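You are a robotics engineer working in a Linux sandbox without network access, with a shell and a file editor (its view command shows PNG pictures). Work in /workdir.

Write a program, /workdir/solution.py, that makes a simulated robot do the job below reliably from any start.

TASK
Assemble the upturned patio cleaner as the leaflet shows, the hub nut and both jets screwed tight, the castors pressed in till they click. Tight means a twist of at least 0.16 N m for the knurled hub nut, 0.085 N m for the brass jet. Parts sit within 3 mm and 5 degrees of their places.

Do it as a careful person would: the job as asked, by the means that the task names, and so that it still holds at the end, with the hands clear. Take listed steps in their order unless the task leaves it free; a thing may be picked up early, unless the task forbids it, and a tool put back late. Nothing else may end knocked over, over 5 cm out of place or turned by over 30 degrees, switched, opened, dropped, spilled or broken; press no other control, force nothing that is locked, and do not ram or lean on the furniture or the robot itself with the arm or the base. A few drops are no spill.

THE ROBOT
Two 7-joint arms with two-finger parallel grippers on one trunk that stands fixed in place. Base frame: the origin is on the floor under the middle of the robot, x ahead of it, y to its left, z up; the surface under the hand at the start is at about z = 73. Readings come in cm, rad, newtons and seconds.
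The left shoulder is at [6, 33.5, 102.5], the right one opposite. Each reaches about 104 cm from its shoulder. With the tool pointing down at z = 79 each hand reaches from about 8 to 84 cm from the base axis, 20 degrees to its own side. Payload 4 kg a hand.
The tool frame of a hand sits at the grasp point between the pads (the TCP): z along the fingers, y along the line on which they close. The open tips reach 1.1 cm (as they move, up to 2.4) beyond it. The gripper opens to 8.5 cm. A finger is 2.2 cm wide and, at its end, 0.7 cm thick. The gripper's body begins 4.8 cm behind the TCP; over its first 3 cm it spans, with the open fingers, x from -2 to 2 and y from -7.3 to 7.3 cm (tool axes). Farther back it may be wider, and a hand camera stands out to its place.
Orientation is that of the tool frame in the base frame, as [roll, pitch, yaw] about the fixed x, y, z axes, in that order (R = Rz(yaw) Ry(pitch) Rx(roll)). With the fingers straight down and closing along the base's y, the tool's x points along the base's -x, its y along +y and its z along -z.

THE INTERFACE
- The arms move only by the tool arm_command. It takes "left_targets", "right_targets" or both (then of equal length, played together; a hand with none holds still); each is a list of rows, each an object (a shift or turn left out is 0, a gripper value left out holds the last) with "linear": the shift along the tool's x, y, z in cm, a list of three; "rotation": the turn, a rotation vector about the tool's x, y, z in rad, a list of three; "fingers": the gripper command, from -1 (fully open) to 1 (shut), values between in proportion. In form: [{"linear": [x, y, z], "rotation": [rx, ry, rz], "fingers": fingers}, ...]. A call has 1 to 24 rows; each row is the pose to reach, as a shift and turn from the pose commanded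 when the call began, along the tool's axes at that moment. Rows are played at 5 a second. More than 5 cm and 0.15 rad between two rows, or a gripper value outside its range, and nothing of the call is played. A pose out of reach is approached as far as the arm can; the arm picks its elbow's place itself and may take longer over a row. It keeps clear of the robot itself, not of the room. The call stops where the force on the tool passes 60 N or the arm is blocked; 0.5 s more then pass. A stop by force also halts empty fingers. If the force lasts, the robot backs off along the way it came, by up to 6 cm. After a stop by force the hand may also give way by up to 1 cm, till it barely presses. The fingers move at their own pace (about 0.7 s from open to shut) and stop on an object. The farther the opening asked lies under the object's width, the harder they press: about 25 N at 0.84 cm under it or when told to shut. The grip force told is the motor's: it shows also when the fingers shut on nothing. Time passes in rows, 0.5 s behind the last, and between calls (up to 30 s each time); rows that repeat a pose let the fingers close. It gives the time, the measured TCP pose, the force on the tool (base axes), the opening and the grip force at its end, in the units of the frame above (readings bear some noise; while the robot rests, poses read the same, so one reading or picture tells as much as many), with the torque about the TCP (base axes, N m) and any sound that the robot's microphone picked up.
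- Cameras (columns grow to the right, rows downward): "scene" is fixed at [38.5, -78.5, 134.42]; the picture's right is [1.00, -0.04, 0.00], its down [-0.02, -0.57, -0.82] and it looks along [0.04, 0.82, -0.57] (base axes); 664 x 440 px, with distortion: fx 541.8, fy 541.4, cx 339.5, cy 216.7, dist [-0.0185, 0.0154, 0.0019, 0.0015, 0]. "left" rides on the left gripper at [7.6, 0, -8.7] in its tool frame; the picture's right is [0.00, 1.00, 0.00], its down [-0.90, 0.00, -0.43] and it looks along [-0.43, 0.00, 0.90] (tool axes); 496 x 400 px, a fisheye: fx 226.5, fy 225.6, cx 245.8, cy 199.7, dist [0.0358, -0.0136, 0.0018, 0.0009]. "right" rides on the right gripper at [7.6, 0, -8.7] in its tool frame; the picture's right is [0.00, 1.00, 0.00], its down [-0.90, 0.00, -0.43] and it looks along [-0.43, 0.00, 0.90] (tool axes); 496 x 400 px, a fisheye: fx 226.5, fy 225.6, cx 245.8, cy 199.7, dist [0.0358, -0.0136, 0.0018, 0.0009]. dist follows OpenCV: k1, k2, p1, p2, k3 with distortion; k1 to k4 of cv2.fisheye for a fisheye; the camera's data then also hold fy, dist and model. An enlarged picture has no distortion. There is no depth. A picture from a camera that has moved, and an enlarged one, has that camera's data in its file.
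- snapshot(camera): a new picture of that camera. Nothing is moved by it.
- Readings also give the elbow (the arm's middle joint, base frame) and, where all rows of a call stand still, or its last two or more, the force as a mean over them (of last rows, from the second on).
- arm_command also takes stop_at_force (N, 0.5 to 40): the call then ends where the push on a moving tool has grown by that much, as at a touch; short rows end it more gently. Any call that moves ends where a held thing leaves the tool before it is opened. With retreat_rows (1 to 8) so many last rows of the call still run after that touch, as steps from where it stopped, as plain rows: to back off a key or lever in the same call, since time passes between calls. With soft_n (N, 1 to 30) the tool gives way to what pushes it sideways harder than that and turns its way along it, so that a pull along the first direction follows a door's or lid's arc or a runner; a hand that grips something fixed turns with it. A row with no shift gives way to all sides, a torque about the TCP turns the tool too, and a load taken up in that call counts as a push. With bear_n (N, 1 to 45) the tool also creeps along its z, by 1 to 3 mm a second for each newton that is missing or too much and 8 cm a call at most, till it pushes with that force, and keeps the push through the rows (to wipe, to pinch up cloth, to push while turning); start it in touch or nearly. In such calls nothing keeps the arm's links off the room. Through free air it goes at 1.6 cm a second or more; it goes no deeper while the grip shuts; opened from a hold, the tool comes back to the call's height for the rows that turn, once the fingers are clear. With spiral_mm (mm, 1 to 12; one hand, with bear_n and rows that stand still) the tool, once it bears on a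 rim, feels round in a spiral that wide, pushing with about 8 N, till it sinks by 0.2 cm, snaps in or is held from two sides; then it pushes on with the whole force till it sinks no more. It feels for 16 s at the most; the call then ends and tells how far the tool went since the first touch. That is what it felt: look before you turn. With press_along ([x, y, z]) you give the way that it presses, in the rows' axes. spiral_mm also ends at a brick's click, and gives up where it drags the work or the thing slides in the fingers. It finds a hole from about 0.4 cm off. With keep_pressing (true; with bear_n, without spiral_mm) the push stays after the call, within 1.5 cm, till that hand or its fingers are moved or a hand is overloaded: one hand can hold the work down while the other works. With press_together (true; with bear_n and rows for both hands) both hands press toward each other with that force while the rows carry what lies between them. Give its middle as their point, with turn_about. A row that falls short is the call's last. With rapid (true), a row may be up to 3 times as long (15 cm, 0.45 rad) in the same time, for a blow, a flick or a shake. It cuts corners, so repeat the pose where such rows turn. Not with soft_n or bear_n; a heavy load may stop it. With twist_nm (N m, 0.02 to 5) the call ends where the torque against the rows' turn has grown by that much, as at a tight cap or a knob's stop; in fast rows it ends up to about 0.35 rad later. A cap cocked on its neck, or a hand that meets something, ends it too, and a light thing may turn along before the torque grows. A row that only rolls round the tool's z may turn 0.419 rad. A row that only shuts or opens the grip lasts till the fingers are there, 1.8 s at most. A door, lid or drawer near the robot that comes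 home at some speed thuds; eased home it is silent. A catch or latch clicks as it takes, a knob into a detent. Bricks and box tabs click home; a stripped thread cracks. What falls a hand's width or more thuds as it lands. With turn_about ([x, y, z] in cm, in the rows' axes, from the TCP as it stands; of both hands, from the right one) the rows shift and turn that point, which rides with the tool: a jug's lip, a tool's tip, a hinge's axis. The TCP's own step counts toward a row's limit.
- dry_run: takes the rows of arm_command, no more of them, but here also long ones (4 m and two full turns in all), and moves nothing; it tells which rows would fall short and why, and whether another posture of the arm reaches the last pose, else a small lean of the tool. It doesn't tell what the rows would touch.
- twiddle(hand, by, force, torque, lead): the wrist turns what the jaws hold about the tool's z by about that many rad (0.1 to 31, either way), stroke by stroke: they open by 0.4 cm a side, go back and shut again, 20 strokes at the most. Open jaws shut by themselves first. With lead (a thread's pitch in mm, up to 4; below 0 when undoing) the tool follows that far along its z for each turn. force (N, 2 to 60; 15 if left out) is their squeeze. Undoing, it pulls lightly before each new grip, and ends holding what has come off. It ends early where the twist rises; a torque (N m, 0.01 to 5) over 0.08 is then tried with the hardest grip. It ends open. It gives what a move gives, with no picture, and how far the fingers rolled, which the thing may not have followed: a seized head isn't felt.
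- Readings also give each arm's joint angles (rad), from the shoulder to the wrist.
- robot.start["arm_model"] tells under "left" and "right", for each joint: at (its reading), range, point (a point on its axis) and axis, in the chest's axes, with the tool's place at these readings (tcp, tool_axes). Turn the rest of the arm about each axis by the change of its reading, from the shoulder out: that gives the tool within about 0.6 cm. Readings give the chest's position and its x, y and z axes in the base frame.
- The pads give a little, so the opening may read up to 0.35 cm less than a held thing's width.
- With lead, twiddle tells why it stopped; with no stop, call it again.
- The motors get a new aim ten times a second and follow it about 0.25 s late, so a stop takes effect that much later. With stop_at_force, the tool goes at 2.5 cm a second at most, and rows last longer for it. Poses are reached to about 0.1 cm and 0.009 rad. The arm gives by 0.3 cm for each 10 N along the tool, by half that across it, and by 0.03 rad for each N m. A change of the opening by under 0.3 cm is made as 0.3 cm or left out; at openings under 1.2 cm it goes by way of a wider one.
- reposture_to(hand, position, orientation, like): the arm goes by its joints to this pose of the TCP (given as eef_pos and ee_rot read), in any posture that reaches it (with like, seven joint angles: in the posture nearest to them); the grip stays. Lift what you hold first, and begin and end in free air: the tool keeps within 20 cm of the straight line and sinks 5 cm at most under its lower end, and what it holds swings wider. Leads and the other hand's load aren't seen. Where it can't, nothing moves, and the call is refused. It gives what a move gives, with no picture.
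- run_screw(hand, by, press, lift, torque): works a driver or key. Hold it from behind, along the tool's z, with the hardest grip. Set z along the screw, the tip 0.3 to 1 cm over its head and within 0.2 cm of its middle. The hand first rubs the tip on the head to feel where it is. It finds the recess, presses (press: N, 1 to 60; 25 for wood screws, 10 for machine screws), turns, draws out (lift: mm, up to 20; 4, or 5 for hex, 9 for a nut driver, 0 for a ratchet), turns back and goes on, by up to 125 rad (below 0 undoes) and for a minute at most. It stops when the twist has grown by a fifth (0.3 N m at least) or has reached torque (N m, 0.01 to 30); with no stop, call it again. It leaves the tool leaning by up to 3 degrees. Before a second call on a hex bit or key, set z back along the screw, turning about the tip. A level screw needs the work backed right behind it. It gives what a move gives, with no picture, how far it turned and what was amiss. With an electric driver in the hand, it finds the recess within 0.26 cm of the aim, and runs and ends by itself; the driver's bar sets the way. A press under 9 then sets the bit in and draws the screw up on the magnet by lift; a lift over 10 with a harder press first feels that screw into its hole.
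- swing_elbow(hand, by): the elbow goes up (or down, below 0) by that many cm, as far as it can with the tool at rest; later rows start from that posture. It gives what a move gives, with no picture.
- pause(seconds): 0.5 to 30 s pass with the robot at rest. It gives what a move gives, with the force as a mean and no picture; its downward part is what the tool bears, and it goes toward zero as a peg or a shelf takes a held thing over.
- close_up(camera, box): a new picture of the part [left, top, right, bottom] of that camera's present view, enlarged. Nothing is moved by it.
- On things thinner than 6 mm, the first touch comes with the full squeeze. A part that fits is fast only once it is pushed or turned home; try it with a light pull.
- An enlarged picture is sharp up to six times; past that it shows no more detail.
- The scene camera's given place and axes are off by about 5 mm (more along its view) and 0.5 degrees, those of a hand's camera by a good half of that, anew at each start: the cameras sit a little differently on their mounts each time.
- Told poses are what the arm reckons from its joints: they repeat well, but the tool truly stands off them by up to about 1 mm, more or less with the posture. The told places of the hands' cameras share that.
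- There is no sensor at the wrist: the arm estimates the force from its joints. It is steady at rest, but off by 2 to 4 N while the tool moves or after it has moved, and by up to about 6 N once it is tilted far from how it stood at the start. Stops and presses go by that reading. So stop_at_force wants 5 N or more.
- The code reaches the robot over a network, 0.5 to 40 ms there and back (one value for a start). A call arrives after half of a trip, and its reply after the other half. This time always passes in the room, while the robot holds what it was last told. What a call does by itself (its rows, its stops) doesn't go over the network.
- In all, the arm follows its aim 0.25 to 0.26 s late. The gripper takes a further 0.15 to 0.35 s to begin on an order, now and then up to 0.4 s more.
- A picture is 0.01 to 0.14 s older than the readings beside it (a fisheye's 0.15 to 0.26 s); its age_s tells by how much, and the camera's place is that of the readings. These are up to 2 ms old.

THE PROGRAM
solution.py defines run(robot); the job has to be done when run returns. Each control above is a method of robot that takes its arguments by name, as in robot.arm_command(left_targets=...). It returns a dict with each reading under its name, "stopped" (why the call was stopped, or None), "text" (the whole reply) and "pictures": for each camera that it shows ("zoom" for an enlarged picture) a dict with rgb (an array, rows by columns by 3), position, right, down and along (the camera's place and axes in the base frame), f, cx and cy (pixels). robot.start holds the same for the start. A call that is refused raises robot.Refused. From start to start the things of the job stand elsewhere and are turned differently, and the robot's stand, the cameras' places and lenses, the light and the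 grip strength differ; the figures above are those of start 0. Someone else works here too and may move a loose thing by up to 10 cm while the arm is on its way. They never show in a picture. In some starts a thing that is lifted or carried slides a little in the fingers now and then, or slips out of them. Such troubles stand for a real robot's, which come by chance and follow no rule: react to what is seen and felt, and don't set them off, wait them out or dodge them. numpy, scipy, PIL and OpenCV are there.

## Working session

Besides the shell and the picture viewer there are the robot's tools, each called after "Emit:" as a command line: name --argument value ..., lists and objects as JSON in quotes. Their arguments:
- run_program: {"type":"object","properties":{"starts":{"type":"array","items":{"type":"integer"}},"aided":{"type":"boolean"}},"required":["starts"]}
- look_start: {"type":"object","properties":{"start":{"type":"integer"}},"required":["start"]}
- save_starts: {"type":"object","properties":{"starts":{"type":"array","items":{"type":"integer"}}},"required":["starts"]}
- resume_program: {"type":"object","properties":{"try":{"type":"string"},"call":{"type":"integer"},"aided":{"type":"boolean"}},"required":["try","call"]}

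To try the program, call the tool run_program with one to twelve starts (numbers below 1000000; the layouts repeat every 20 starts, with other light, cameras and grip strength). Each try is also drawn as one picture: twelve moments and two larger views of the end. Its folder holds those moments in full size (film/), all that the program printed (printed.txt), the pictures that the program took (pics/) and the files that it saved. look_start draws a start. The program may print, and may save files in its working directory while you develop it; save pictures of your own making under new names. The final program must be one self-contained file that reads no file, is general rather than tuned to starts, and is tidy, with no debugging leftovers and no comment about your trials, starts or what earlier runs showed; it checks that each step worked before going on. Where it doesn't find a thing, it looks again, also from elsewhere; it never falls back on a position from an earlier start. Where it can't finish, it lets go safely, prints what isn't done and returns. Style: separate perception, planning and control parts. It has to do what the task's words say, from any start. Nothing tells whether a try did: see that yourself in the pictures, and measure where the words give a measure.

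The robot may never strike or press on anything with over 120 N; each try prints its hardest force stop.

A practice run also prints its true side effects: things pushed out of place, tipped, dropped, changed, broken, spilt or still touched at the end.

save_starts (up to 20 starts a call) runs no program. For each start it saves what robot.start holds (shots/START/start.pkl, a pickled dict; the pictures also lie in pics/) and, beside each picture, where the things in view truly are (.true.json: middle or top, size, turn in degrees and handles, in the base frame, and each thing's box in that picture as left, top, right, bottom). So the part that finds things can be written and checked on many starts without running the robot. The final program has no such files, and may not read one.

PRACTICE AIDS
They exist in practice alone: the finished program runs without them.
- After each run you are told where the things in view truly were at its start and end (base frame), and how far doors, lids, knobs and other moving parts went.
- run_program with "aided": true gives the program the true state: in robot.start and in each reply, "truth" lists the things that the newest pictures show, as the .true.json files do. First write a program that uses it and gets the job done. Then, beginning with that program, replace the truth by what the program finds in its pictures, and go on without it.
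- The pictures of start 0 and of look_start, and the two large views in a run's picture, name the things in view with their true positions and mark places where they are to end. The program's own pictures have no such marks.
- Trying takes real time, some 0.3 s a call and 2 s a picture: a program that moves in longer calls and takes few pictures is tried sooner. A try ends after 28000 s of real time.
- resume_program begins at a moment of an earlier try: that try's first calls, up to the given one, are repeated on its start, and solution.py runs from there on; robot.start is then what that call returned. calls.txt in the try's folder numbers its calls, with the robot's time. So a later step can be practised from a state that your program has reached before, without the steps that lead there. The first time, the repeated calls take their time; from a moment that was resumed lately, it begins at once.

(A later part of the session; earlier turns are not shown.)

```bash
cd /workdir; sed -n 76,95p src/c_models*; sed -n 194,260p src/c_models*; sed -n 1,26p src/d_vision*; sed -n 72,200p src/d_vision*
```

```text
BEARING = Kind(
    "ball bearing",
    Shape(Lathe([(0.75, 0), (1.6, 0), (1.6, 1.18), (1.52, 1.26), (0.83, 1.26), (0.75, 1.18)],
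                marks=[(radius, z) for radius in (1.03, 1.33) for z in (0, 1.26)])),
    "red", spots(1.18, -0.01, 1.27), rests=[np.eye(4)], falls=all_round(on_edge(1.6, 1.26), 24),
    grips=round_grips(1.6, 0.1, 1.2), keep_off=0.68)

COLLAR = Kind(
    "blue collar",
    Shape(Lathe([(0.75, 0), (1.4, 0), (1.4, 0.72), (1.344, 0.776), (0.83, 0.776), (0.75, 0.7)])),
    "blue", np.r_[spots(1.08, -0.01, 0.79), spots(1.41, 0.4)],
    rests=[np.eye(4)], falls=all_round(on_edge(1.4, 0.776), 24),
    grips=round_grips(1.4, 0.05, 0.72), keep_off=0.15)

BOSSES = [side @ shift(7.8) for side in yaws(2)]
BAR = Kind(
    "spray bar",
    Shape(Prism(rectangle(1.44, 1.14), 0, 1.18, hole=rectangle(0.63, 0.43)),
          *(Lathe([(0, 0), (0.97, 0), (0.97, 1.2), (0.685, 1.2), (0.585, 1.1), (0.585, 0.37), (0, 0.37)], boss)

FINGER_LINES = [((x0, side * y0, z0), (x1, side * y1, z1)) for side in (-1, 1) for x0, y0, z0, x1, y1, z1 in [
    (1.1, 4.421, -2.595, 1.1, 4.421, 0.454), (1.1, 4.921, -2.595, 1.1, 4.921, 0.454),
    (1.1, 4.421, -2.595, 1.1, 4.921, -2.595), (1.0, 4.421, 0.955, 1.0, 4.921, 0.955),
    (-0.5, 4.266, 1.154, 0.5, 4.266, 1.154), (-1.1, 4.266, -2.446, -1.1, 4.266, 0.454)]]
OPEN = 8.5
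PAD_HALF_WIDTH = 1.1
HAND_BOXES = [((-2.2, -7.4, -10.0), (2.2, 7.4, -4.8)), ((5.9, -1.8, -12.0), (10.1, 1.8, -8.1)),
              ((-5.7, -4.3, -13.0), (6.0, 4.3, -8.1)), ((-5.0, -7.0, -17.5), (8.3, 7.0, -13.0)),
              ((-5.0, -5.0, -24.0), (5.0, 5.0, -17.5)), ((-6.5, -6.5, -37.0), (6.5, 6.5, -24.0))]


def tip_depth(gap):
    """How far the finger tips reach beyond the tool's origin at this opening."""
    return float(np.interp(gap, (0, 1.05, 2.1, 3.25, 4.25, 5.9, 8.5), (2.38, 2.41, 2.4, 2.3, 2.2, 1.88, 1.1)))


def finger_boxes(gap):
    """Boxes, in the tool's frame, round both fingers' pads, backs, knuckles and links."""
    tip, inner = tip_depth(gap), gap / 2
    for half, near, far, top, end in ((PAD_HALF_WIDTH, 0.0, 0.7, 3.8, 0.0), (0.75, 0.7, 1.4, 3.8, 0.55),
                                      (1.4, 0.0, 1.7, 4.3, 3.8), (1.5, 0.0, 3.3, 5.3, 4.3),
                                      (1.5, 0.0, 4.0, 6.1, 5.3), (2.0, 0.0, 5.0, 7.3, 6.1)):
        outer = min(inner + far, 7.6)
        yield (-half, inner + near, tip - top), (half, outer, tip - end)
        yield (-half, -outer, tip - top), (half, -inner - near, tip - end)


def hand_corners(gap):
    """The corners of the boxes round what the hand's camera sees of the hand."""
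    return [grid(*zip(low, high)) for low, high in (*finger_boxes(gap), HAND_BOXES[0])]


@functools.cache
def hand_points(*gaps):
    """Points on the hand and wrist, with the fingers at each of these openings."""
    return np.vstack([*(box_faces(low, high, 0.55 if high[2] > 0 else 1.1)
                        for gap in gaps for low, high in finger_boxes(gap)),
                      *(box_faces(low, high, 2.0) for low, high in HAND_BOXES)])


# ======================================================================================
# Perception: matching shapes to pictures
# ======================================================================================

def camera_pose(picture):
    axes = np.c_[picture["right"], picture["down"], picture["along"]]
    return frame(picture["position"], Rotation.from_matrix(axes).as_matrix())


TABLE_HUE = np.array([-0.14, 0.0, -0.27])


def white_balance(rgb):
    """The gains that undo a camera's colour cast, from a picture that mostly shows the green table."""
    colours = cv2.blur(np.asarray(rgb, np.float32), (5, 5))[::4, ::4].reshape(-1, 3)
    colours = np.log(colours[(colours[:, 1] > 35) & (colours.max(1) < 245)] + 1)
    hues = colours - colours[:, 1:2]
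    hue = np.median(hues[hues.sum(1) <= np.median(hues.sum(1))], 0)
    for _ in range(3):
        misses = np.linalg.norm(hues - hue, axis=1)
        hue = np.median(hues[misses <= np.percentile(misses, 30)], 0)
    return np.exp(TABLE_HUE - hue).astype(np.float32)


            table &= green < np.percentile(green[table], 90) + 0.12
        shaded_brass = (cool < -0.33) & (warm > 0.15) & (balanced[..., 1] < 60)
        brass = ((cool < -0.42) & (warm > -0.1) | shaded_brass) & (warm < 0.65)
        masks = {"table": table,
                 "red": (warm > 0.25) & (cool > -0.2 - 0.1 * warm),
                 "blue": (cool > 0.18) & (warm < 0),
                 "brass": brass,
                 "gleam": brass | (smooth[..., :2].min(2) > 210),
                 "wood": (warm > 0.12) & (cool < -0.28),
                 "bare": ~table & (abs(warm) < 0.25) & (abs(cool) < 0.25)}
        return {name: mask.astype(np.uint8) for name, mask in masks.items()}

    def field(self, blur):
        """The picture's edges, smeared over about this many pixels."""
        return smeared_edges(self, 0.8 * 1.3 ** max(0, round(math.log(blur / 0.8, 1.3))))


def sample(image, pixels):
    """The image's values between its pixels; zero outside it."""
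    grid = np.asarray(pixels, np.float32).reshape(-1, 2)
    padded = np.concatenate([grid, np.zeros((-len(grid) % 1024, 2), np.float32)]).reshape(-1, 1024, 2)
    values = cv2.remap(image, padded, None, cv2.INTER_LINEAR)
    return values.reshape(-1, *image.shape[2:])[:len(grid)].reshape(*pixels.shape[:-1], *image.shape[2:])


@functools.lru_cache(32)
def smeared_edges(view, blur):
    return cv2.GaussianBlur(thin_edges(view), (0, 0), blur) * (2.5 * blur)


@functools.lru_cache(16)
def thin_edges(view):
    """Edges one pixel wide and of like weight, as vectors at twice the angle of their normals."""
    image = np.log(cv2.GaussianBlur(view.rgb.astype(np.float32), (0, 0), 0.9) + 25)
    across, downward = cv2.Scharr(image, -1, 1, 0) / 32, cv2.Scharr(image, -1, 0, 1) / 32
    doubled = np.dstack([(across ** 2 - downward ** 2).mean(2), (2 * across * downward).mean(2)])
    energy = np.hypot(doubled[..., 0], doubled[..., 1])
    angle = 0.5 * np.arctan2(doubled[..., 1], doubled[..., 0])
    step = np.dstack([np.cos(angle), np.sin(angle)])
    grid = np.dstack(np.indices(energy.shape, np.float32)[::-1])
    ahead, behind = (cv2.remap(energy, grid + sign * step, None, cv2.INTER_LINEAR) for sign in (1, -1))
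    crest = (energy >= ahead) & (energy > behind)
    floor = max(8 * np.median(energy), 0.012 ** 2)
    return (doubled * (crest / (energy + floor))[..., None]).astype(np.float32)


def in_sight(points, pose, view, screens):
    """Which points, given in the pose's frame, lie in the picture and behind none of the screens."""
    kept = view.shows(apply(pose, points))
    for shape, place in screens:
        if kept.any():
            back = inverse(place)
            kept[kept] = ~shape.hides(apply(back @ pose, points[kept]), apply(back, view.eye))
    return kept


def visible_edges(shape, pose, view, spacing, screens=()):
    """The shape's edge points and directions, in its own frame, that the view can show."""
    points, tangents = shape.edges(apply(inverse(pose), view.eye), spacing)
    kept = in_sight(points, pose, view, [(shape, pose), *screens])
    return points[kept], tangents[kept]


def image_edges(view, pose, points, tangents):
    """Pixels, normals and doubled normals of edge points, and how much of their length shows."""
    pixels = view.project(apply(pose, points))
    along = (view.project(apply(pose, points + 0.01 * tangents)) - pixels) * 100
    weight = np.minimum(np.linalg.norm(along, axis=1) / view.scale(pose, points), 1.0)
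    normal = unit(along)[:, ::-1] * (1, -1)
    return pixels, normal, np.c_[normal[:, 0] ** 2 - normal[:, 1] ** 2, 2 * normal.prod(1)], weight


def edge_offsets(view, pose, points, tangents, reach):
    """For each edge point: how far the picture's edges draw it, in pixels, and how strongly."""
    pixels, normal, doubled, weight = image_edges(view, pose, points, tangents)
    reach = max(reach * view.scale(pose, points), 1.0)
    offsets = np.linspace(-2.5, 2.5, 17) * reach
    found = sample(view.field(reach / 4), pixels[:, None] + offsets[:, None] * normal[:, None])
    pull = np.maximum((found * doubled[:, None]).sum(2), 0) ** 2 * np.exp(-0.5 * (offsets / reach) ** 2)
    total = pull.sum(1)
    return normal, pull @ offsets / (total + 1e-6), weight * total / (total + 0.5)


def edge_equations(view, pose, points, tangents, reach):
    """Weighted rows that tie a small step of the pose to the offsets seen, in cm."""
    normal, offsets, weight = edge_offsets(view, pose, points, tangents, reach)
    world = apply(pose, points)
    local = apply(inverse(view.pose), world)
    slope = np.c_[normal, -(normal * local[:, :2]).sum(1) / local[:, 2]] @ view.pose[:3, :3].T
    root = np.sqrt(weight)
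    return (np.c_[slope, np.cross(world - pose[:3, 3], slope)] * root[:, None],
            offsets * local[:, 2] / view.focal * root)


def edge_marks(shape, pose, views, offsets, blur, screens, spacing):
    """How well the pictures show each visible edge point at each shift of the pose, with weights and directions."""
    parts = [(np.zeros((0, len(offsets))), np.zeros(0), np.zeros((0, 2)))]
    for view in views:
        points, tangents = visible_edges(shape, pose, view, spacing, screens)
        if len(points):
            _, _, doubled, weight = image_edges(view, pose, points, tangents)
            field = view.field(max(1.0, blur * view.scale(pose, points)))
            seen = sample(field, view.project(apply(pose, points) + offsets[:, None]))
            parts.append((np.clip((seen * doubled).sum(2), -0.2, 0.8).T / 0.8, weight, doubled))
    return map(np.concatenate, zip(*parts))


def scan(shape, pose, views, offsets, blur, screens=(), spacing=0.12):
    """For each shift of the pose: the share of the visible edges that the pictures show in their places."""
    marks, weights, _ = edge_marks(shape, pose, views, offsets, blur, screens, spacing)
    return weights @ marks / (weights.sum() + 0.6 / spacing)


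def match(shape, pose, views, screens=(), spacing=0.12):
    return scan(shape, pose, views, np.zeros((1, 3)), 0.025, screens, spacing)[0]


def appraise(shape, pose, views, screens, spacing):
    """A match that must hold in all directions of the edges, as a mere stripe's doesn't, and the evidence.

    The evidence is the length by which the edges shown outweigh those missing; it decides between rival poses.
    """
    marks, weights, doubled = edge_marks(shape, pose, views, np.zeros((1, 3)), 0.025, screens, spacing)
    ways = np.vstack([weights, weights * (1 + ring(1, 8) @ doubled.T) ** 2])
    overall, *by_direction = ways @ marks[:, 0] / (ways.sum(1) + 0.6 / spacing)
    return min(overall, 1.6 * min(by_direction)), spacing * weights @ (marks[:, 0] - 0.35) / max(len(views), 1)


def tint_shares(kind, pose, views, offsets, screens=()):
```

```bash
cd /workdir; cp solution.py /tmp/final_v31.py; md5sum solution.py
```

```text
fe78b7de29caa432e5d377304278e225  solution.py
```

Emit:
run_program --starts '[205,206,207,208,209,210,211,212,213,214]'

```text
start 205: the program ran to its end; ended at 1790 s after 1005 calls; force stops 0; side effects: none; picture: runs/057_start205/film.png
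truly, at the start (base frame, cm): patio cleaner deck middle [48.0, 8.5, 75.9], turned -90.0 degrees; ball bearing middle [63.3, 8.0, 73.6], turned 168.0 degrees; seal collar middle [66.8, 31.2, 73.4], turned -114.0 degrees; spray bar middle [36.7, 31.2, 73.6], turned 135.0 degrees; knurled hub nut middle [30.8, 16.1, 73.7], turned -38.0 degrees; castor middle [29.7, 1.6, 74.0], turned 16.0 degrees; castor middle [29.8, -8.9, 74.0], turned 10.0 degrees; castor middle [63.5, -8.4, 74.0], turned 111.0 degrees; castor middle [39.5, -6.1, 76.2], turned -112.0 degrees; brass jet middle [40.6, -16.0, 73.8], turned -20.0 degrees; brass jet middle [54.7, -14.8, 73.8], turned -122.0 degrees; cup seal middle [49.8, -23.8, 73.4], turned -90.0 degrees; hollow dowel middle [56.5, -24.0, 73.6], turned -90.0 degrees; cup seal middle [42.9, -24.1, 73.4], turned -90.0 degrees; seal retainer middle [49.7, -30.4, 73.5], turned -90.0 degrees; hollow dowel middle [56.5, -30.5, 73.6], turned -90.0 degrees
truly, at the end (base frame, cm): patio cleaner deck middle [47.9, 8.0, 75.9], turned -91.0 degrees; ball bearing middle [47.9, 8.0, 74.8], turned 150.0 degrees; seal collar middle [47.9, 8.1, 75.9], turned -141.0 degrees; spray bar middle [47.9, 8.1, 76.9], turned 89.0 degrees; knurled hub nut middle [47.9, 8.0, 78.3], turned -106.0 degrees; castor middle [57.9, 17.3, 76.9], turned -90.0 degrees; castor middle [57.7, -2.5, 76.9], turned -90.0 degrees; castor middle [38.1, 17.4, 76.9], turned -91.0 degrees; castor middle [37.9, -2.4, 76.9], turned -90.0 degrees; brass jet middle [48.0, 15.9, 77.9], turned -177.0 degrees; brass jet middle [47.8, 0.3, 77.9], turned -16.0 degrees; alloy pump head middle [36.0, -47.0, 75.5], turned -90.0 degrees; brown mailer right front ear middle [31.4, 51.0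, 73.1], turned to -0.0 degrees (shut 90.0, open 0.0); brown mailer right outer wall middle [38.7, 49.9, 73.1], turned to -0.0 degrees (shut 90.0, open 0.0); brown mailer right wall top middle [38.7, 46.7, 73.1], turned to -0.0 degrees (shut 90.0, open 0.0); brown mailer right inner wall middle [38.7, 43.7, 73.1], turned to -0.0 degrees (shut 90.0, open 0.0)
truly, parts that move: brown mailer right inner wall turns from 90 (shut) to 0 (open) degrees: -0 at the start, -0 to -0 on the way, -0 at the end; brown mailer right wall top turns from 90 (shut) to 0 (open) degrees: -0 at the start, -0 to -0 on the way, -0 at the end; brown mailer right front ear turns from 90 (shut) to 0 (open) degrees: -0 at the start, -0 to -0 on the way, -0 at the end; brown mailer right outer wall turns from 90 (shut) to 0 (open) degrees: -0 at the start, -0 to -0 on the way, -0 at the end; brown mailer right back ear turns from 90 (shut) to 0 (open) degrees: 0 at the start, 0 to 0 on the way, 0 at the end; brown mailer right lid wing turns from 90 (shut) to 0 (open) degrees: 0 at the start, 0 to 0 on the way, 0 at the end; brown mailer front wall turns from 90 (shut) to 0 (open) degrees: 0 at the start, 0 to 0 on the way, 0 at the end
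Fitted: ball bearing
Fitted: blue collar
Fitted: spray bar
Setback: the hub nut left the fingers
Setback: the hub nut lies otherwise than planned for
Setback: the hub nut left the fingers
Fitted: hub nut
Setback: the brass jet left the fingers
Fitted: brass jet
Fitted: brass jet
Fitted: castor
Fitted: castor
Fitted: castor
Fitted: castor
The patio cleaner is assembled.

start 206: the program ran to its end; ended at 1510 s after 863 calls; force stops 0; side effects: none; picture: runs/057_start206/film.png
truly, at the start (base frame, cm): patio cleaner deck middle [53.0, 8.5, 75.9], turned -90.0 degrees; ball bearing middle [52.6, 24.7, 73.6], turned 62.0 degrees; seal collar middle [69.1, 18.8, 73.4], turned 170.0 degrees; spray bar middle [36.0, 16.7, 73.6], turned -90.0 degrees; knurled hub nut middle [65.5, 27.5, 73.7], turned 77.0 degrees; castor middle [35.7, -6.1, 74.0], turned 31.0 degrees; castor middle [37.1, 3.2, 74.0], turned -96.0 degrees; castor middle [68.2, -0.5, 74.0], turned 157.0 degrees; castor middle [68.4, -16.6, 74.0], turned -159.0 degrees; brass jet middle [40.6, -15.8, 73.8], turned -55.0 degrees; brass jet middle [50.4, -15.6, 73.8], turned -134.0 degrees; cup seal middle [47.9, -24.1, 73.4], turned -90.0 degrees; cup seal middle [54.8, -23.8, 73.4], turned -90.0 degrees; cup seal middle [41.8, -23.6, 73.4], turned -90.0 degrees; seal retainer middle [48.1, -30.7, 73.5], turned -90.0 degrees; seal retainer middle [54.7, -30.4, 73.5], turned -90.0 degrees
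truly, at the end (base frame, cm): patio cleaner deck middle [52.6, 8.4, 75.9], turned -91.0 degrees; ball bearing middle [52.7, 8.4, 74.8], turned 48.0 degrees; seal collar middle [52.6, 8.4, 75.9], turned 152.0 degrees; spray bar middle [52.6, 8.4, 76.9], turned -91.0 degrees; knurled hub nut middle [52.6, 8.4, 78.3], turned 64.0 degrees; castor middle [62.4, -2.3, 76.9], turned -91.0 degrees; castor middle [42.9, 17.8, 76.9], turned -91.0 degrees; castor middle [62.7, 17.5, 76.9], turned -91.0 degrees; castor middle [42.6, -2.0, 76.9], turned -90.0 degrees; brass jet middle [52.5, 0.6, 77.9], turned -27.0 degrees; brass jet middle [52.7, 16.2, 77.9], turned 179.0 degrees; alloy pump head middle [41.0, -47.0, 75.5], turned -90.0 degrees; brown mailer right front ear middle [36.4, 51.0, 73.1], turned to -0.0 degrees (shut 90.0, open 0.0); brown mailer right outer wall middle [43.7, 49.8, 73.1], turned to -0.0 degrees (shut 90.0, open 0.0); brown mailer right wall top middle [43.7, 46.7, 73.1], turned to -0.0 degrees (shut 90.0, open 0.0); brown mailer front wall middle [36.3, 61.5, 73.1], turned to 0.0 degrees (shut 90.0, open 0.0)
truly, parts that move: brown mailer right inner wall turns from 90 (shut) to 0 (open) degrees: -0 at the start, -0 to -0 on the way, -0 at the end; brown mailer right wall top turns from 90 (shut) to 0 (open) degrees: -0 at the start, -0 to -0 on the way, -0 at the end; brown mailer right outer wall turns from 90 (shut) to 0 (open) degrees: -0 at the start, -0 to -0 on the way, -0 at the end; brown mailer right front ear turns from 90 (shut) to 0 (open) degrees: -0 at the start, -0 to -0 on the way, -0 at the end; brown mailer right back ear turns from 90 (shut) to 0 (open) degrees: 0 at the start, 0 to 0 on the way, 0 at the end; brown mailer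 front wall turns from 90 (shut) to 0 (open) degrees: 0 at the start, 0 to 0 on the way, 0 at the end; brown mailer right lid wing turns from 90 (shut) to 0 (open) degrees: 0 at the start, 0 to 0 on the way, 0 at the end
Fitted: ball bearing
Fitted: blue collar
Fitted: spray bar
Fitted: hub nut
Setback: no brass jet is to be seen
Fitted: brass jet
Fitted: brass jet
Setback: the castor left the fingers
Fitted: castor
Fitted: castor
Fitted: castor
Fitted: castor
The patio cleaner is assembled.

start 207: the program ran to its end; ended at 1444 s after 749 calls; force stops 0; side effects: none; picture: runs/057_start207/film.png
truly, at the start (base frame, cm): patio cleaner deck middle [44.5, 1.1, 75.9], turned -179.0 degrees; ball bearing middle [52.2, 17.9, 73.6], turned 92.0 degrees; seal collar middle [41.2, 18.2, 73.4], turned -121.0 degrees; spray bar middle [35.2, 24.5, 73.6], turned 177.0 degrees; knurled hub nut middle [26.0, -16.7, 73.7], turned -24.0 degrees; castor middle [45.3, -23.4, 74.0], turned -26.0 degrees; castor middle [48.3, -14.8, 74.0], turned -98.0 degrees; castor middle [25.7, -0.5, 74.0], turned -34.0 degrees; castor middle [56.5, -26.5, 74.0], turned -149.0 degrees; brass jet middle [33.3, -13.4, 73.8], turned 110.0 degrees; brass jet middle [26.9, -27.1, 73.8], turned 54.0 degrees; leaflet middle [72.6, 1.2, 86.3], turned -98.0 degrees; hollow dowel middle [51.5, -34.0, 73.6], turned -90.0 degrees; hollow dowel middle [51.5, -40.5, 73.6], turned -90.0 degrees; cup seal middle [44.8, -33.8, 73.4], turned -90.0 degrees; seal retainer middle [44.7, -40.4, 73.5], turned -90.0 degrees
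truly, at the end (base frame, cm): patio cleaner deck middle [44.0, 1.2, 75.9], turned -179.0 degrees; ball bearing middle [44.1, 1.2, 74.8], turned 92.0 degrees; seal collar middle [44.1, 1.1, 75.9], turned -136.0 degrees; spray bar middle [44.0, 1.1, 76.9], turned -178.0 degrees; knurled hub nut middle [44.0, 1.2, 78.3], turned 9.0 degrees; castor middle [53.5, -8.6, 76.9], turned -179.0 degrees; castor middle [33.4, 10.9, 76.9], turned -178.0 degrees; castor middle [33.7, -8.9, 76.9], turned -179.0 degrees; castor middle [53.1, 11.2, 76.9], turned -178.0 degrees; brass jet middle [51.8, 1.4, 77.9], turned 92.0 degrees; brass jet middle [36.2, 0.9, 77.9], turned -118.0 degrees; alloy pump head middle [31.0, -57.0, 75.5], turned -90.0 degrees; brown mailer middle [33.7, 51.5, 73.1], turned -90.0 degrees; brown mailer front wall middle [26.3, 51.5, 73.1], turned to 0.0 degrees (shut 90.0, open 0.0); seal retainer middle [31.5, -40.2, 73.5], turned -90.0 degrees; brown mailer back wall middle [41.1, 51.5, 73.1], turned to -0.0 degrees (shut 90.0, open 0.0)
truly, parts that move: brown mailer right inner wall turns from 90 (shut) to 0 (open) degrees: -0 at the start, -0 to -0 on the way, -0 at the end; brown mailer right wall top turns from 90 (shut) to 0 (open) degrees: -0 at the start, -0 to -0 on the way, -0 at the end; brown mailer right front ear turns from 90 (shut) to 0 (open) degrees: -0 at the start, -0 to -0 on the way, -0 at the end; brown mailer right outer wall turns from 90 (shut) to 0 (open) degrees: -0 at the start, -0 to -0 on the way, -0 at the end; brown mailer right lid wing turns from 90 (shut) to 0 (open) degrees: 0 at the start, 0 to 0 on the way, 0 at the end; brown mailer right back ear turns from 90 (shut) to 0 (open) degrees: 0 at the start, 0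 to 0 on the way, 0 at the end; brown mailer front wall turns from 90 (shut) to 0 (open) degrees: 0 at the start, 0 to 0 on the way, 0 at the end; brown mailer back wall turns from 90 (shut) to 0 (open) degrees: -0 at the start, -0 to -0 on the way, -0 at the end
Fitted: ball bearing
Fitted: blue collar
Fitted: spray bar
Fitted: hub nut
Fitted: brass jet
Fitted: brass jet
Fitted: castor
Fitted: castor
Fitted: castor
Fitted: castor
The patio cleaner is assembled.

start 208: the program ran to its end; ended at 1451 s after 792 calls; force stops 0; side effects: none; picture: runs/057_start208/film.png
truly, at the start (base frame, cm): patio cleaner deck middle [49.8, -5.7, 75.9], turned -90.0 degrees; ball bearing middle [52.8, 17.1, 73.6], turned 22.0 degrees; seal collar middle [36.5, 9.4, 73.4], turned 78.0 degrees; spray bar middle [36.5, 19.0, 73.6], turned 176.0 degrees; knurled hub nut middle [51.1, 9.1, 73.7], turned -73.0 degrees; castor middle [45.0, -20.0, 74.0], turned -103.0 degrees; castor middle [32.4, -11.9, 74.0], turned -43.0 degrees; castor middle [63.0, -31.8, 74.0], turned 172.0 degrees; castor middle [30.4, -24.0, 74.0], turned -108.0 degrees; brass jet middle [62.1, -20.5, 73.8], turned -87.0 degrees; brass jet middle [32.6, -18.6, 73.8], turned 67.0 degrees; hollow dowel middle [56.5, -39.0, 73.6], turned -90.0 degrees; cup seal middle [49.8, -38.8, 73.4], turned -90.0 degrees; cup seal middle [42.9, -39.1, 73.4], turned -90.0 degrees; hollow dowel middle [56.5, -45.5, 73.6], turned -90.0 degrees; grease tin middle [53.5, 27.3, 73.8], turned -75.0 degrees
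truly, at the end (base frame, cm): patio cleaner deck middle [49.7, -5.7, 75.9], turned -91.0 degrees; ball bearing middle [49.7, -5.8, 74.8], turned 18.0 degrees; seal collar middle [49.7, -5.8, 75.9], turned 51.0 degrees; spray bar middle [49.7, -5.7, 76.9], turned 89.0 degrees; knurled hub nut middle [49.7, -5.7, 78.3], turned -77.0 degrees; castor middle [40.0, 3.8, 76.9], turned -92.0 degrees; castor middle [59.8, 3.3, 76.9], turned -92.0 degrees; castor middle [59.4, -16.4, 76.9], turned -91.0 degrees; castor middle [39.6, -16.0, 76.9], turned -89.0 degrees; brass jet middle [49.5, -13.5, 77.9], turned 178.0 degrees; brass jet middle [49.9, 2.1, 77.9], turned -151.0 degrees; alloy pump head middle [36.0, -62.0, 75.5], turned -90.0 degrees; brown mailer front wall middle [31.3, 46.5, 73.1], turned to 0.0 degrees (shut 90.0, open 0.0); seal retainer middle [36.5, -45.2, 73.5], turned -90.0 degrees; brown mailer left front ear middle [31.4, 57.0, 73.1], turned to -0.0 degrees (shut 90.0, open 0.0); brown mailer middle [38.7, 46.5, 73.1], turned -90.0 degrees
truly, parts that move: brown mailer right inner wall turns from 90 (shut) to 0 (open) degrees: -0 at the start, -0 to -0 on the way, -0 at the end; brown mailer right wall top turns from 90 (shut) to 0 (open) degrees: -0 at the start, -0 to -0 on the way, -0 at the end; brown mailer right outer wall turns from 90 (shut) to 0 (open) degrees: -0 at the start, -0 to -0 on the way, -0 at the end; brown mailer right back ear turns from 90 (shut) to 0 (open) degrees: 0 at the start, 0 to 0 on the way, 0 at the end; brown mailer right front ear turns from 90 (shut) to 0 (open) degrees: -0 at the start, -0 to -0 on the way, -0 at the end; brown mailer front wall turns from 90 (shut) to 0 (open) degrees: 0 at the start,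 0 to 0 on the way, 0 at the end; brown mailer right lid wing turns from 90 (shut) to 0 (open) degrees: 0 at the start, 0 to 0 on the way, 0 at the end; brown mailer left front ear turns from 90 (shut) to 0 (open) degrees: -0 at the start, -0 to -0 on the way, -0 at the end
Fitted: ball bearing
Fitted: blue collar
Fitted: spray bar
Fitted: hub nut
Fitted: brass jet
Fitted: brass jet
Fitted: castor
Fitted: castor
Fitted: castor
Setback: no castor is to be seen
Fitted: castor
The patio cleaner is assembled.

start 209: the program ran to its end; ended at 1778 s after 996 calls; force stops 0; side effects: none; picture: runs/057_start209/film.png
truly, at the start (base frame, cm): patio cleaner deck middle [46.4, -1.0, 75.9], turned -94.0 degrees; ball bearing middle [29.0, -15.1, 73.6], turned -141.0 degrees; seal collar middle [58.6, 22.6, 73.4], turned -157.0 degrees; spray bar middle [50.1, 14.9, 73.6], turned 7.0 degrees; knurled hub nut middle [32.1, 22.1, 73.7], turned 1.0 degrees; castor middle [43.2, -27.1, 74.0], turned 70.0 degrees; castor middle [51.8, -24.1, 74.0], turned -95.0 degrees; castor middle [65.0, -29.8, 74.0], turned 125.0 degrees; castor middle [57.5, -23.7, 74.0], turned -132.0 degrees; brass jet middle [28.3, 5.1, 73.8], turned 20.0 degrees; brass jet middle [61.2, 2.2, 73.8], turned 111.0 degrees; cup seal middle [49.8, -33.8, 73.4], turned -90.0 degrees; grease tin middle [53.5, 32.3, 73.8], turned -75.0 degrees; hollow dowel middle [56.5, -34.0, 73.6], turned -90.0 degrees; cup seal middle [42.9, -34.1, 73.4], turned -90.0 degrees; cup seal middle [36.8, -33.6, 73.4], turned -90.0 degrees
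truly, at the end (base frame, cm): patio cleaner deck middle [46.3, -1.5, 75.9], turned -94.0 degrees; ball bearing middle [46.3, -1.6, 74.8], turned -116.0 degrees; seal collar middle [46.3, -1.6, 75.9], turned -179.0 degrees; spray bar middle [46.3, -1.6, 76.9], turned 85.0 degrees; knurled hub nut middle [46.3, -1.5, 78.3], turned -16.0 degrees; castor middle [55.4, -12.7, 76.9], turned -93.0 degrees; castor middle [56.8, 7.0, 76.9], turned -94.0 degrees; castor middle [37.0, 8.4, 76.9], turned -94.0 degrees; castor middle [35.7, -11.3, 76.9], turned -94.0 degrees; brass jet middle [47.0, 6.2, 77.9], turned 69.0 degrees; brass jet middle [45.6, -9.3, 77.9], turned -51.0 degrees; alloy pump head middle [36.0, -57.0, 75.5], turned -90.0 degrees; brown mailer front wall middle [31.3, 51.5, 73.1], turned to 0.0 degrees (shut 90.0, open 0.0); brown mailer middle [38.7, 51.5, 73.1], turned -90.0 degrees; brown mailer right front ear middle [31.4, 41.0, 73.1], turned to -0.0 degrees (shut 90.0, open 0.0); seal retainer middle [36.5, -40.2, 73.5], turned -90.0 degrees
truly, parts that move: brown mailer right inner wall turns from 90 (shut) to 0 (open) degrees: -0 at the start, -0 to -0 on the way, -0 at the end; brown mailer right wall top turns from 90 (shut) to 0 (open) degrees: -0 at the start, -0 to -0 on the way, -0 at the end; brown mailer right front ear turns from 90 (shut) to 0 (open) degrees: -0 at the start, -0 to -0 on the way, -0 at the end; brown mailer right outer wall turns from 90 (shut) to 0 (open) degrees: -0 at the start, -0 to -0 on the way, -0 at the end; brown mailer right lid wing turns from 90 (shut) to 0 (open) degrees: 0 at the start, 0 to 0 on the way, 0 at the end; brown mailer right back ear turns from 90 (shut) to 0 (open) degrees: 0 at the start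, 0 to 0 on the way, 0 at the end; brown mailer front wall turns from 90 (shut) to 0 (open) degrees: 0 at the start, 0 to 0 on the way, 0 at the end; brown mailer left front ear turns from 90 (shut) to 0 (open) degrees: -0 at the start, -0 to -0 on the way, -0 at the end
Fitted: ball bearing
Fitted: blue collar
Fitted: spray bar
Fitted: hub nut
Setback: the brass jet left the fingers
Fitted: brass jet
Setback: the brass jet left the fingers
Setback: the brass jet doesn't sit right
Fitted: brass jet
Fitted: castor
Fitted: castor
Fitted: castor
Fitted: castor
The patio cleaner is assembled.

start 210: the program ran to its end; ended at 1628 s after 877 calls; force stops 0; side effects: none; picture: runs/057_start210/film.png
truly, at the start (base frame, cm): patio cleaner deck middle [48.0, 8.5, 75.9], turned -90.0 degrees; ball bearing middle [53.3, 29.1, 73.6], turned 139.0 degrees; seal collar middle [29.0, 11.8, 73.4], turned 55.0 degrees; spray bar middle [39.8, 32.3, 73.6], turned -24.0 degrees; knurled hub nut middle [31.8, 4.9, 73.7], turned -57.0 degrees; castor middle [63.1, 12.3, 74.0], turned 86.0 degrees; castor middle [40.8, 23.2, 74.0], turned -2.0 degrees; castor middle [31.6, 18.5, 74.0], turned 113.0 degrees; castor middle [58.2, -17.6, 74.0], turned -117.0 degrees; brass jet middle [44.3, -5.3, 73.8], turned 104.0 degrees; brass jet middle [63.3, -2.1, 73.8], turned -115.0 degrees; cup seal middle [49.8, -23.8, 73.4], turned -90.0 degrees; hollow dowel middle [56.5, -24.0, 73.6], turned -90.0 degrees; cup seal middle [42.9, -24.1, 73.4], turned -90.0 degrees; seal retainer middle [49.7, -30.4, 73.5], turned -90.0 degrees; hollow dowel middle [56.5, -30.5, 73.6], turned -90.0 degrees
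truly, at the end (base frame, cm): patio cleaner deck middle [48.2, 8.2, 75.9], turned -88.0 degrees; ball bearing middle [48.2, 8.1, 74.8], turned 111.0 degrees; seal collar middle [48.2, 8.1, 75.9], turned 73.0 degrees; spray bar middle [48.2, 8.2, 76.9], turned -88.0 degrees; knurled hub nut middle [48.2, 8.2, 78.3], turned -22.0 degrees; castor middle [38.1, 17.2, 76.9], turned -89.0 degrees; castor middle [57.8, 17.7, 76.9], turned -89.0 degrees; castor middle [38.6, -2.6, 76.9], turned -88.0 degrees; castor middle [58.4, -2.1, 76.9], turned -87.0 degrees; brass jet middle [48.5, 0.4, 77.9], turned -175.0 degrees; brass jet middle [48.0, 16.0, 77.9], turned -160.0 degrees; alloy pump head middle [36.0, -47.0, 75.5], turned -90.0 degrees; brown mailer right front ear middle [31.4, 51.0, 73.1], turned to -0.0 degrees (shut 90.0, open 0.0); brown mailer right outer wall middle [38.7, 49.8, 73.1], turned to -0.0 degrees (shut 90.0, open 0.0); brown mailer right wall top middle [38.7, 46.7, 73.1], turned to -0.0 degrees (shut 90.0, open 0.0); brown mailer right inner wall middle [38.7, 43.7, 73.1], turned to -0.0 degrees (shut 90.0, open 0.0)
truly, parts that move: brown mailer right inner wall turns from 90 (shut) to 0 (open) degrees: -0 at the start, -0 to -0 on the way, -0 at the end; brown mailer right wall top turns from 90 (shut) to 0 (open) degrees: -0 at the start, -0 to -0 on the way, -0 at the end; brown mailer right outer wall turns from 90 (shut) to 0 (open) degrees: -0 at the start, -0 to -0 on the way, -0 at the end; brown mailer right front ear turns from 90 (shut) to 0 (open) degrees: -0 at the start, -0 to -0 on the way, -0 at the end; brown mailer right back ear turns from 90 (shut) to 0 (open) degrees: 0 at the start, 0 to 0 on the way, 0 at the end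; brown mailer right lid wing turns from 90 (shut) to 0 (open) degrees: 0 at the start, 0 to 0 on the way, 0 at the end; brown mailer front wall turns from 90 (shut) to 0 (open) degrees: 0 at the start, 0 to 0 on the way, 0 at the end
Fitted: ball bearing
Fitted: blue collar
Fitted: spray bar
Fitted: hub nut
Setback: the fingers missed the brass jet
Fitted: brass jet
Fitted: brass jet
Fitted: castor
Setback: the castor lies otherwise than planned for
Fitted: castor
Fitted: castor
Fitted: castor
The patio cleaner is assembled.

start 211: the program ran to its end; ended at 1450 s after 786 calls; force stops 0; side effects: none; picture: runs/057_start211/film.png
truly, at the start (base frame, cm): patio cleaner deck middle [42.5, -7.2, 75.9], turned -89.0 degrees; ball bearing middle [40.7, 25.9, 73.6], turned 155.0 degrees; seal collar middle [41.7, 12.8, 73.4], turned 145.0 degrees; spray bar middle [34.3, 20.1, 73.6], turned -2.0 degrees; knurled hub nut middle [30.6, 9.6, 73.7], turned -115.0 degrees; castor middle [46.1, -31.7, 74.0], turned 173.0 degrees; castor middle [24.0, -1.7, 74.0], turned 167.0 degrees; castor middle [27.7, -25.8, 74.0], turned -98.0 degrees; castor middle [38.9, -31.2, 74.0], turned -163.0 degrees; brass jet middle [25.0, -7.8, 73.8], turned 73.0 degrees; brass jet middle [54.4, -22.7, 73.8], turned 3.0 degrees; hollow dowel middle [51.5, -39.0, 73.6], turned -90.0 degrees; cup seal middle [44.8, -38.8, 73.4], turned -90.0 degrees; hollow dowel middle [51.5, -45.5, 73.6], turned -90.0 degrees; seal retainer middle [44.7, -45.4, 73.5], turned -90.0 degrees; cup seal middle [37.9, -39.1, 73.4], turned -90.0 degrees
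truly, at the end (base frame, cm): patio cleaner deck middle [42.6, -7.3, 75.9], turned -89.0 degrees; ball bearing middle [42.6, -7.3, 74.8], turned 146.0 degrees; seal collar middle [42.6, -7.3, 75.9], turned 137.0 degrees; spray bar middle [42.6, -7.3, 76.9], turned -88.0 degrees; knurled hub nut middle [42.6, -7.3, 78.3], turned -139.0 degrees; castor middle [32.9, -18.0, 76.9], turned -90.0 degrees; castor middle [52.7, -17.6, 76.9], turned -88.0 degrees; castor middle [32.5, 1.8, 76.9], turned -89.0 degrees; castor middle [52.3, 2.2, 76.9], turned -89.0 degrees; brass jet middle [42.8, -15.1, 77.9], turned -14.0 degrees; brass jet middle [42.4, 0.5, 77.9], turned -179.0 degrees; alloy pump head middle [31.0, -62.0, 75.5], turned -90.0 degrees; seal retainer middle [31.5, -45.2, 73.5], turned -90.0 degrees; brown mailer middle [33.7, 46.5, 73.1], turned -90.0 degrees; seal retainer middle [38.1, -45.7, 73.5], turned -90.0 degrees; brown mailer front wall middle [26.3, 46.5, 73.1], turned to 0.0 degrees (shut 90.0, open 0.0)
truly, parts that move: brown mailer right inner wall turns from 90 (shut) to 0 (open) degrees: -0 at the start, -0 to -0 on the way, -0 at the end; brown mailer right wall top turns from 90 (shut) to 0 (open) degrees: -0 at the start, -0 to -0 on the way, -0 at the end; brown mailer right front ear turns from 90 (shut) to 0 (open) degrees: -0 at the start, -0 to -0 on the way, -0 at the end; brown mailer right outer wall turns from 90 (shut) to 0 (open) degrees: -0 at the start, -0 to -0 on the way, -0 at the end; brown mailer right back ear turns from 90 (shut) to 0 (open) degrees: 0 at the start, 0 to 0 on the way, 0 at the end; brown mailer right lid wing turns from 90 (shut) to 0 (open) degrees: 0 at the start, 0 to 0 on the way, 0 at the end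; brown mailer lid turns from 90 (shut) to 0 (open) degrees: -0 at the start, -0 to -0 on the way, -0 at the end; brown mailer tuck flap turns from 90 (shut) to 0 (open) degrees: -0 at the start, -0 to -0 on the way, -0 at the end
Fitted: ball bearing
Fitted: blue collar
Fitted: spray bar
Fitted: hub nut
Fitted: brass jet
Setback: no brass jet is to be seen
Fitted: brass jet
Fitted: castor
Fitted: castor
Fitted: castor
Fitted: castor
The patio cleaner is assembled.

start 212: the program ran to its end; ended at 1574 s after 895 calls; force stops 0; side effects: none; picture: runs/057_start212/film.png
truly, at the start (base frame, cm): patio cleaner deck middle [44.4, 3.6, 75.9], turned 178.0 degrees; ball bearing middle [61.5, -4.3, 73.6], turned 102.0 degrees; seal collar middle [63.1, 21.1, 73.4], turned -22.0 degrees; spray bar middle [48.0, 21.2, 73.6], turned -13.0 degrees; knurled hub nut middle [59.2, 5.6, 73.7], turned -101.0 degrees; castor middle [31.1, -20.4, 74.0], turned 28.0 degrees; castor middle [46.1, -14.1, 74.0], turned 60.0 degrees; castor middle [40.5, -25.3, 74.0], turned -72.0 degrees; castor middle [52.8, -22.5, 74.0], turned -131.0 degrees; brass jet middle [59.6, -17.3, 73.8], turned 57.0 degrees; brass jet middle [28.8, -8.0, 73.8], turned 133.0 degrees; cup seal middle [49.8, -33.8, 73.4], turned -90.0 degrees; grease tin middle [53.5, 32.3, 73.8], turned -75.0 degrees; hollow dowel middle [56.5, -34.0, 73.6], turned -90.0 degrees; cup seal middle [42.9, -34.1, 73.4], turned -90.0 degrees; cup seal middle [36.8, -33.6, 73.4], turned -90.0 degrees
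truly, at the end (base frame, cm): patio cleaner deck middle [44.0, 3.8, 75.9], turned 176.0 degrees; ball bearing middle [44.1, 3.8, 74.8], turned 113.0 degrees; seal collar middle [44.1, 3.7, 75.9], turned -45.0 degrees; spray bar middle [44.0, 3.8, 76.9], turned -4.0 degrees; knurled hub nut middle [44.0, 3.8, 78.3], turned -114.0 degrees; castor middle [53.8, -6.9, 76.9], turned -3.0 degrees; castor middle [34.1, -5.5, 76.9], turned -4.0 degrees; castor middle [55.2, 12.9, 76.9], turned -4.0 degrees; castor middle [35.5, 14.3, 76.9], turned -3.0 degrees; brass jet middle [51.8, 3.2, 77.9], turned 99.0 degrees; brass jet middle [36.3, 4.3, 77.9], turned -49.0 degrees; alloy pump head middle [36.0, -57.0, 75.5], turned -90.0 degrees; brown mailer front wall middle [31.3, 51.5, 73.1], turned to 0.0 degrees (shut 90.0, open 0.0); brown mailer middle [38.7, 51.5, 73.1], turned -90.0 degrees; brown mailer right front ear middle [31.4, 41.0, 73.1], turned to -0.0 degrees (shut 90.0, open 0.0); seal retainer middle [36.5, -40.2, 73.5], turned -90.0 degrees
truly, parts that move: brown mailer right inner wall turns from 90 (shut) to 0 (open) degrees: -0 at the start, -0 to -0 on the way, -0 at the end; brown mailer right wall top turns from 90 (shut) to 0 (open) degrees: -0 at the start, -0 to -0 on the way, -0 at the end; brown mailer right outer wall turns from 90 (shut) to 0 (open) degrees: -0 at the start, -0 to -0 on the way, -0 at the end; brown mailer right front ear turns from 90 (shut) to 0 (open) degrees: -0 at the start, -0 to -0 on the way, -0 at the end; brown mailer right lid wing turns from 90 (shut) to 0 (open) degrees: 0 at the start, 0 to 0 on the way, 0 at the end; brown mailer right back ear turns from 90 (shut) to 0 (open) degrees: 0 at the start, 0 to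 0 on the way, 0 at the end; brown mailer front wall turns from 90 (shut) to 0 (open) degrees: 0 at the start, 0 to 0 on the way, 0 at the end; brown mailer left front ear turns from 90 (shut) to 0 (open) degrees: -0 at the start, -0 to -0 on the way, -0 at the end
Fitted: ball bearing
Fitted: blue collar
Fitted: spray bar
Fitted: hub nut
Setback: the brass jet can't be fitted as it is held
Fitted: brass jet
Fitted: brass jet
Fitted: castor
Fitted: castor
Setback: the castor left the fingers
Setback: the right hand fell short
Fitted: castor
Fitted: castor
The patio cleaner is assembled.

start 213: the program ran to its end; ended at 1497 s after 833 calls; force stops 0; side effects: none; picture: runs/057_start213/film.png
truly, at the start (base frame, cm): patio cleaner deck middle [48.8, 7.4, 75.9], turned -90.0 degrees; ball bearing middle [53.4, 26.1, 73.6], turned -31.0 degrees; seal collar middle [32.2, 6.8, 73.4], turned 167.0 degrees; spray bar middle [44.6, 34.9, 73.6], turned 11.0 degrees; knurled hub nut middle [32.3, 15.8, 73.7], turned -124.0 degrees; castor middle [35.6, 26.5, 74.0], turned 61.0 degrees; castor middle [31.2, -0.8, 74.0], turned 99.0 degrees; castor middle [57.5, -12.0, 74.0], turned -108.0 degrees; castor middle [32.1, -12.5, 74.0], turned -20.0 degrees; brass jet middle [51.1, -15.9, 73.8], turned -28.0 degrees; brass jet middle [38.2, -13.6, 73.8], turned -88.0 degrees; grease tin middle [53.5, 42.3, 73.8], turned -75.0 degrees; cup seal middle [42.9, -24.1, 73.4], turned -90.0 degrees; cup seal middle [36.8, -23.6, 73.4], turned -90.0 degrees; cup seal middle [49.8, -23.8, 73.4], turned -90.0 degrees; leaflet middle [79.2, 12.0, 86.3], turned -85.0 degrees
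truly, at the end (base frame, cm): patio cleaner deck middle [48.9, 7.8, 75.9], turned -90.0 degrees; ball bearing middle [48.9, 7.8, 74.8], turned -49.0 degrees; seal collar middle [48.9, 7.8, 75.9], turned 151.0 degrees; spray bar middle [48.9, 7.8, 76.9], turned 90.0 degrees; knurled hub nut middle [48.9, 7.8, 78.3], turned -109.0 degrees; castor middle [39.0, -2.7, 76.9], turned -90.0 degrees; castor middle [58.8, -2.7, 76.9], turned -91.0 degrees; castor middle [39.0, 17.1, 76.9], turned -90.0 degrees; castor middle [58.8, 17.1, 76.9], turned -90.0 degrees; brass jet middle [48.9, 15.6, 77.9], turned 150.0 degrees; brass jet middle [48.9, 0.0, 77.9], turned -15.0 degrees; alloy pump head middle [36.0, -47.0, 75.5], turned -90.0 degrees; brown mailer right front ear middle [31.4, 51.0, 73.1], turned to -0.0 degrees (shut 90.0, open 0.0); brown mailer right outer wall middle [38.7, 49.8, 73.1], turned to -0.0 degrees (shut 90.0, open 0.0); brown mailer right wall top middle [38.7, 46.7, 73.1], turned to -0.0 degrees (shut 90.0, open 0.0); brown mailer right inner wall middle [38.7, 43.7, 73.1], turned to -0.0 degrees (shut 90.0, open 0.0)
truly, parts that move: brown mailer right inner wall turns from 90 (shut) to 0 (open) degrees: -0 at the start, -0 to -0 on the way, -0 at the end; brown mailer right wall top turns from 90 (shut) to 0 (open) degrees: -0 at the start, -0 to -0 on the way, -0 at the end; brown mailer right outer wall turns from 90 (shut) to 0 (open) degrees: -0 at the start, -0 to -0 on the way, -0 at the end; brown mailer right front ear turns from 90 (shut) to 0 (open) degrees: -0 at the start, -0 to -0 on the way, -0 at the end; brown mailer right back ear turns from 90 (shut) to 0 (open) degrees: 0 at the start, 0 to 0 on the way, 0 at the end;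 brown mailer right lid wing turns from 90 (shut) to 0 (open) degrees: 0 at the start, 0 to 0 on the way, 0 at the end; brown mailer front wall turns from 90 (shut) to 0 (open) degrees: 0 at the start, 0 to 0 on the way, 0 at the end
Setback: the ball bearing left the fingers
Fitted: ball bearing
Fitted: blue collar
Fitted: spray bar
Fitted: hub nut
Fitted: brass jet
Fitted: brass jet
Fitted: castor
Fitted: castor
Setback: the castor left the fingers
Fitted: castor
Fitted: castor
The patio cleaner is assembled.

start 214: the program ran to its end; ended at 1525 s after 851 calls; force stops 0; side effects: none; picture: runs/057_start214/film.png
truly, at the start (base frame, cm): patio cleaner deck middle [48.0, 8.5, 75.9], turned -90.0 degrees; ball bearing middle [58.0, 25.9, 73.6], turned 81.0 degrees; seal collar middle [50.6, 25.6, 73.4], turned -77.0 degrees; spray bar middle [42.6, 32.7, 73.6], turned 173.0 degrees; knurled hub nut middle [29.3, 15.5, 73.7], turned 125.0 degrees; castor middle [63.9, -7.3, 74.0], turned -91.0 degrees; castor middle [32.3, -17.4, 74.0], turned -113.0 degrees; castor middle [30.4, -2.0, 74.0], turned 61.0 degrees; castor middle [64.1, 7.2, 74.0], turned -176.0 degrees; brass jet middle [51.9, -14.1, 73.8], turned -150.0 degrees; brass jet middle [39.9, -14.1, 73.8], turned 61.0 degrees; cup seal middle [49.8, -23.8, 73.4], turned -90.0 degrees; hollow dowel middle [56.5, -24.0, 73.6], turned -90.0 degrees; cup seal middle [42.9, -24.1, 73.4], turned -90.0 degrees; seal retainer middle [49.7, -30.4, 73.5], turned -90.0 degrees; hollow dowel middle [56.5, -30.5, 73.6], turned -90.0 degrees
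truly, at the end (base frame, cm): patio cleaner deck middle [48.0, 8.6, 75.9], turned -90.0 degrees; ball bearing middle [48.0, 8.5, 74.8], turned 65.0 degrees; seal collar middle [48.0, 8.5, 75.9], turned -94.0 degrees; spray bar middle [48.0, 8.6, 76.9], turned 90.0 degrees; knurled hub nut middle [48.0, 8.6, 78.3], turned 138.0 degrees; castor middle [57.9, -1.9, 76.9], turned -89.0 degrees; castor middle [38.1, -2.0, 76.9], turned -90.0 degrees; castor middle [57.9, 17.9, 76.9], turned -90.0 degrees; castor middle [38.1, 17.8, 76.9], turned -90.0 degrees; brass jet middle [48.0, 0.8, 77.9], turned 180.0 degrees; brass jet middle [48.0, 16.4, 77.9], turned 167.0 degrees; alloy pump head middle [36.0, -47.0, 75.5], turned -90.0 degrees; brown mailer right front ear middle [31.4, 51.0, 73.1], turned to -0.0 degrees (shut 90.0, open 0.0); brown mailer right outer wall middle [38.7, 49.9, 73.1], turned to -0.0 degrees (shut 90.0, open 0.0); brown mailer right wall top middle [38.7, 46.7, 73.1], turned to -0.0 degrees (shut 90.0, open 0.0); brown mailer right inner wall middle [38.7, 43.7, 73.1], turned to -0.0 degrees (shut 90.0, open 0.0)
truly, parts that move: brown mailer right inner wall turns from 90 (shut) to 0 (open) degrees: -0 at the start, -0 to -0 on the way, -0 at the end; brown mailer right wall top turns from 90 (shut) to 0 (open) degrees: -0 at the start, -0 to -0 on the way, -0 at the end; brown mailer right front ear turns from 90 (shut) to 0 (open) degrees: -0 at the start, -0 to -0 on the way, -0 at the end; brown mailer right outer wall turns from 90 (shut) to 0 (open) degrees: -0 at the start, -0 to -0 on the way, -0 at the end; brown mailer right back ear turns from 90 (shut) to 0 (open) degrees: 0 at the start, 0 to 0 on the way, 0 at the end; brown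 mailer right lid wing turns from 90 (shut) to 0 (open) degrees: 0 at the start, 0 to 0 on the way, 0 at the end; brown mailer front wall turns from 90 (shut) to 0 (open) degrees: 0 at the start, 0 to 0 on the way, 0 at the end
Fitted: ball bearing
Fitted: blue collar
Fitted: spray bar
Fitted: hub nut
Fitted: brass jet
Fitted: brass jet
Fitted: castor
Setback: the castor left the fingers
Fitted: castor
Fitted: castor
Fitted: castor
The patio cleaner is assembled.
```

```bash
cd /workdir && md5sum solution.py /tmp/final_v31.py && wc -l solution.py && ls runs | tail -12 && ls runs/057_start214
```

```text
fe78b7de29caa432e5d377304278e225  solution.py
fe78b7de29caa432e5d377304278e225  /tmp/final_v31.py
2656 solution.py
056_start182
056_start184
057_start205
057_start206
057_start207
057_start208
057_start209
057_start210
057_start211
057_start212
057_start213
057_start214
calls.txt
film
film.png
pics
printed.txt
solution.py
```

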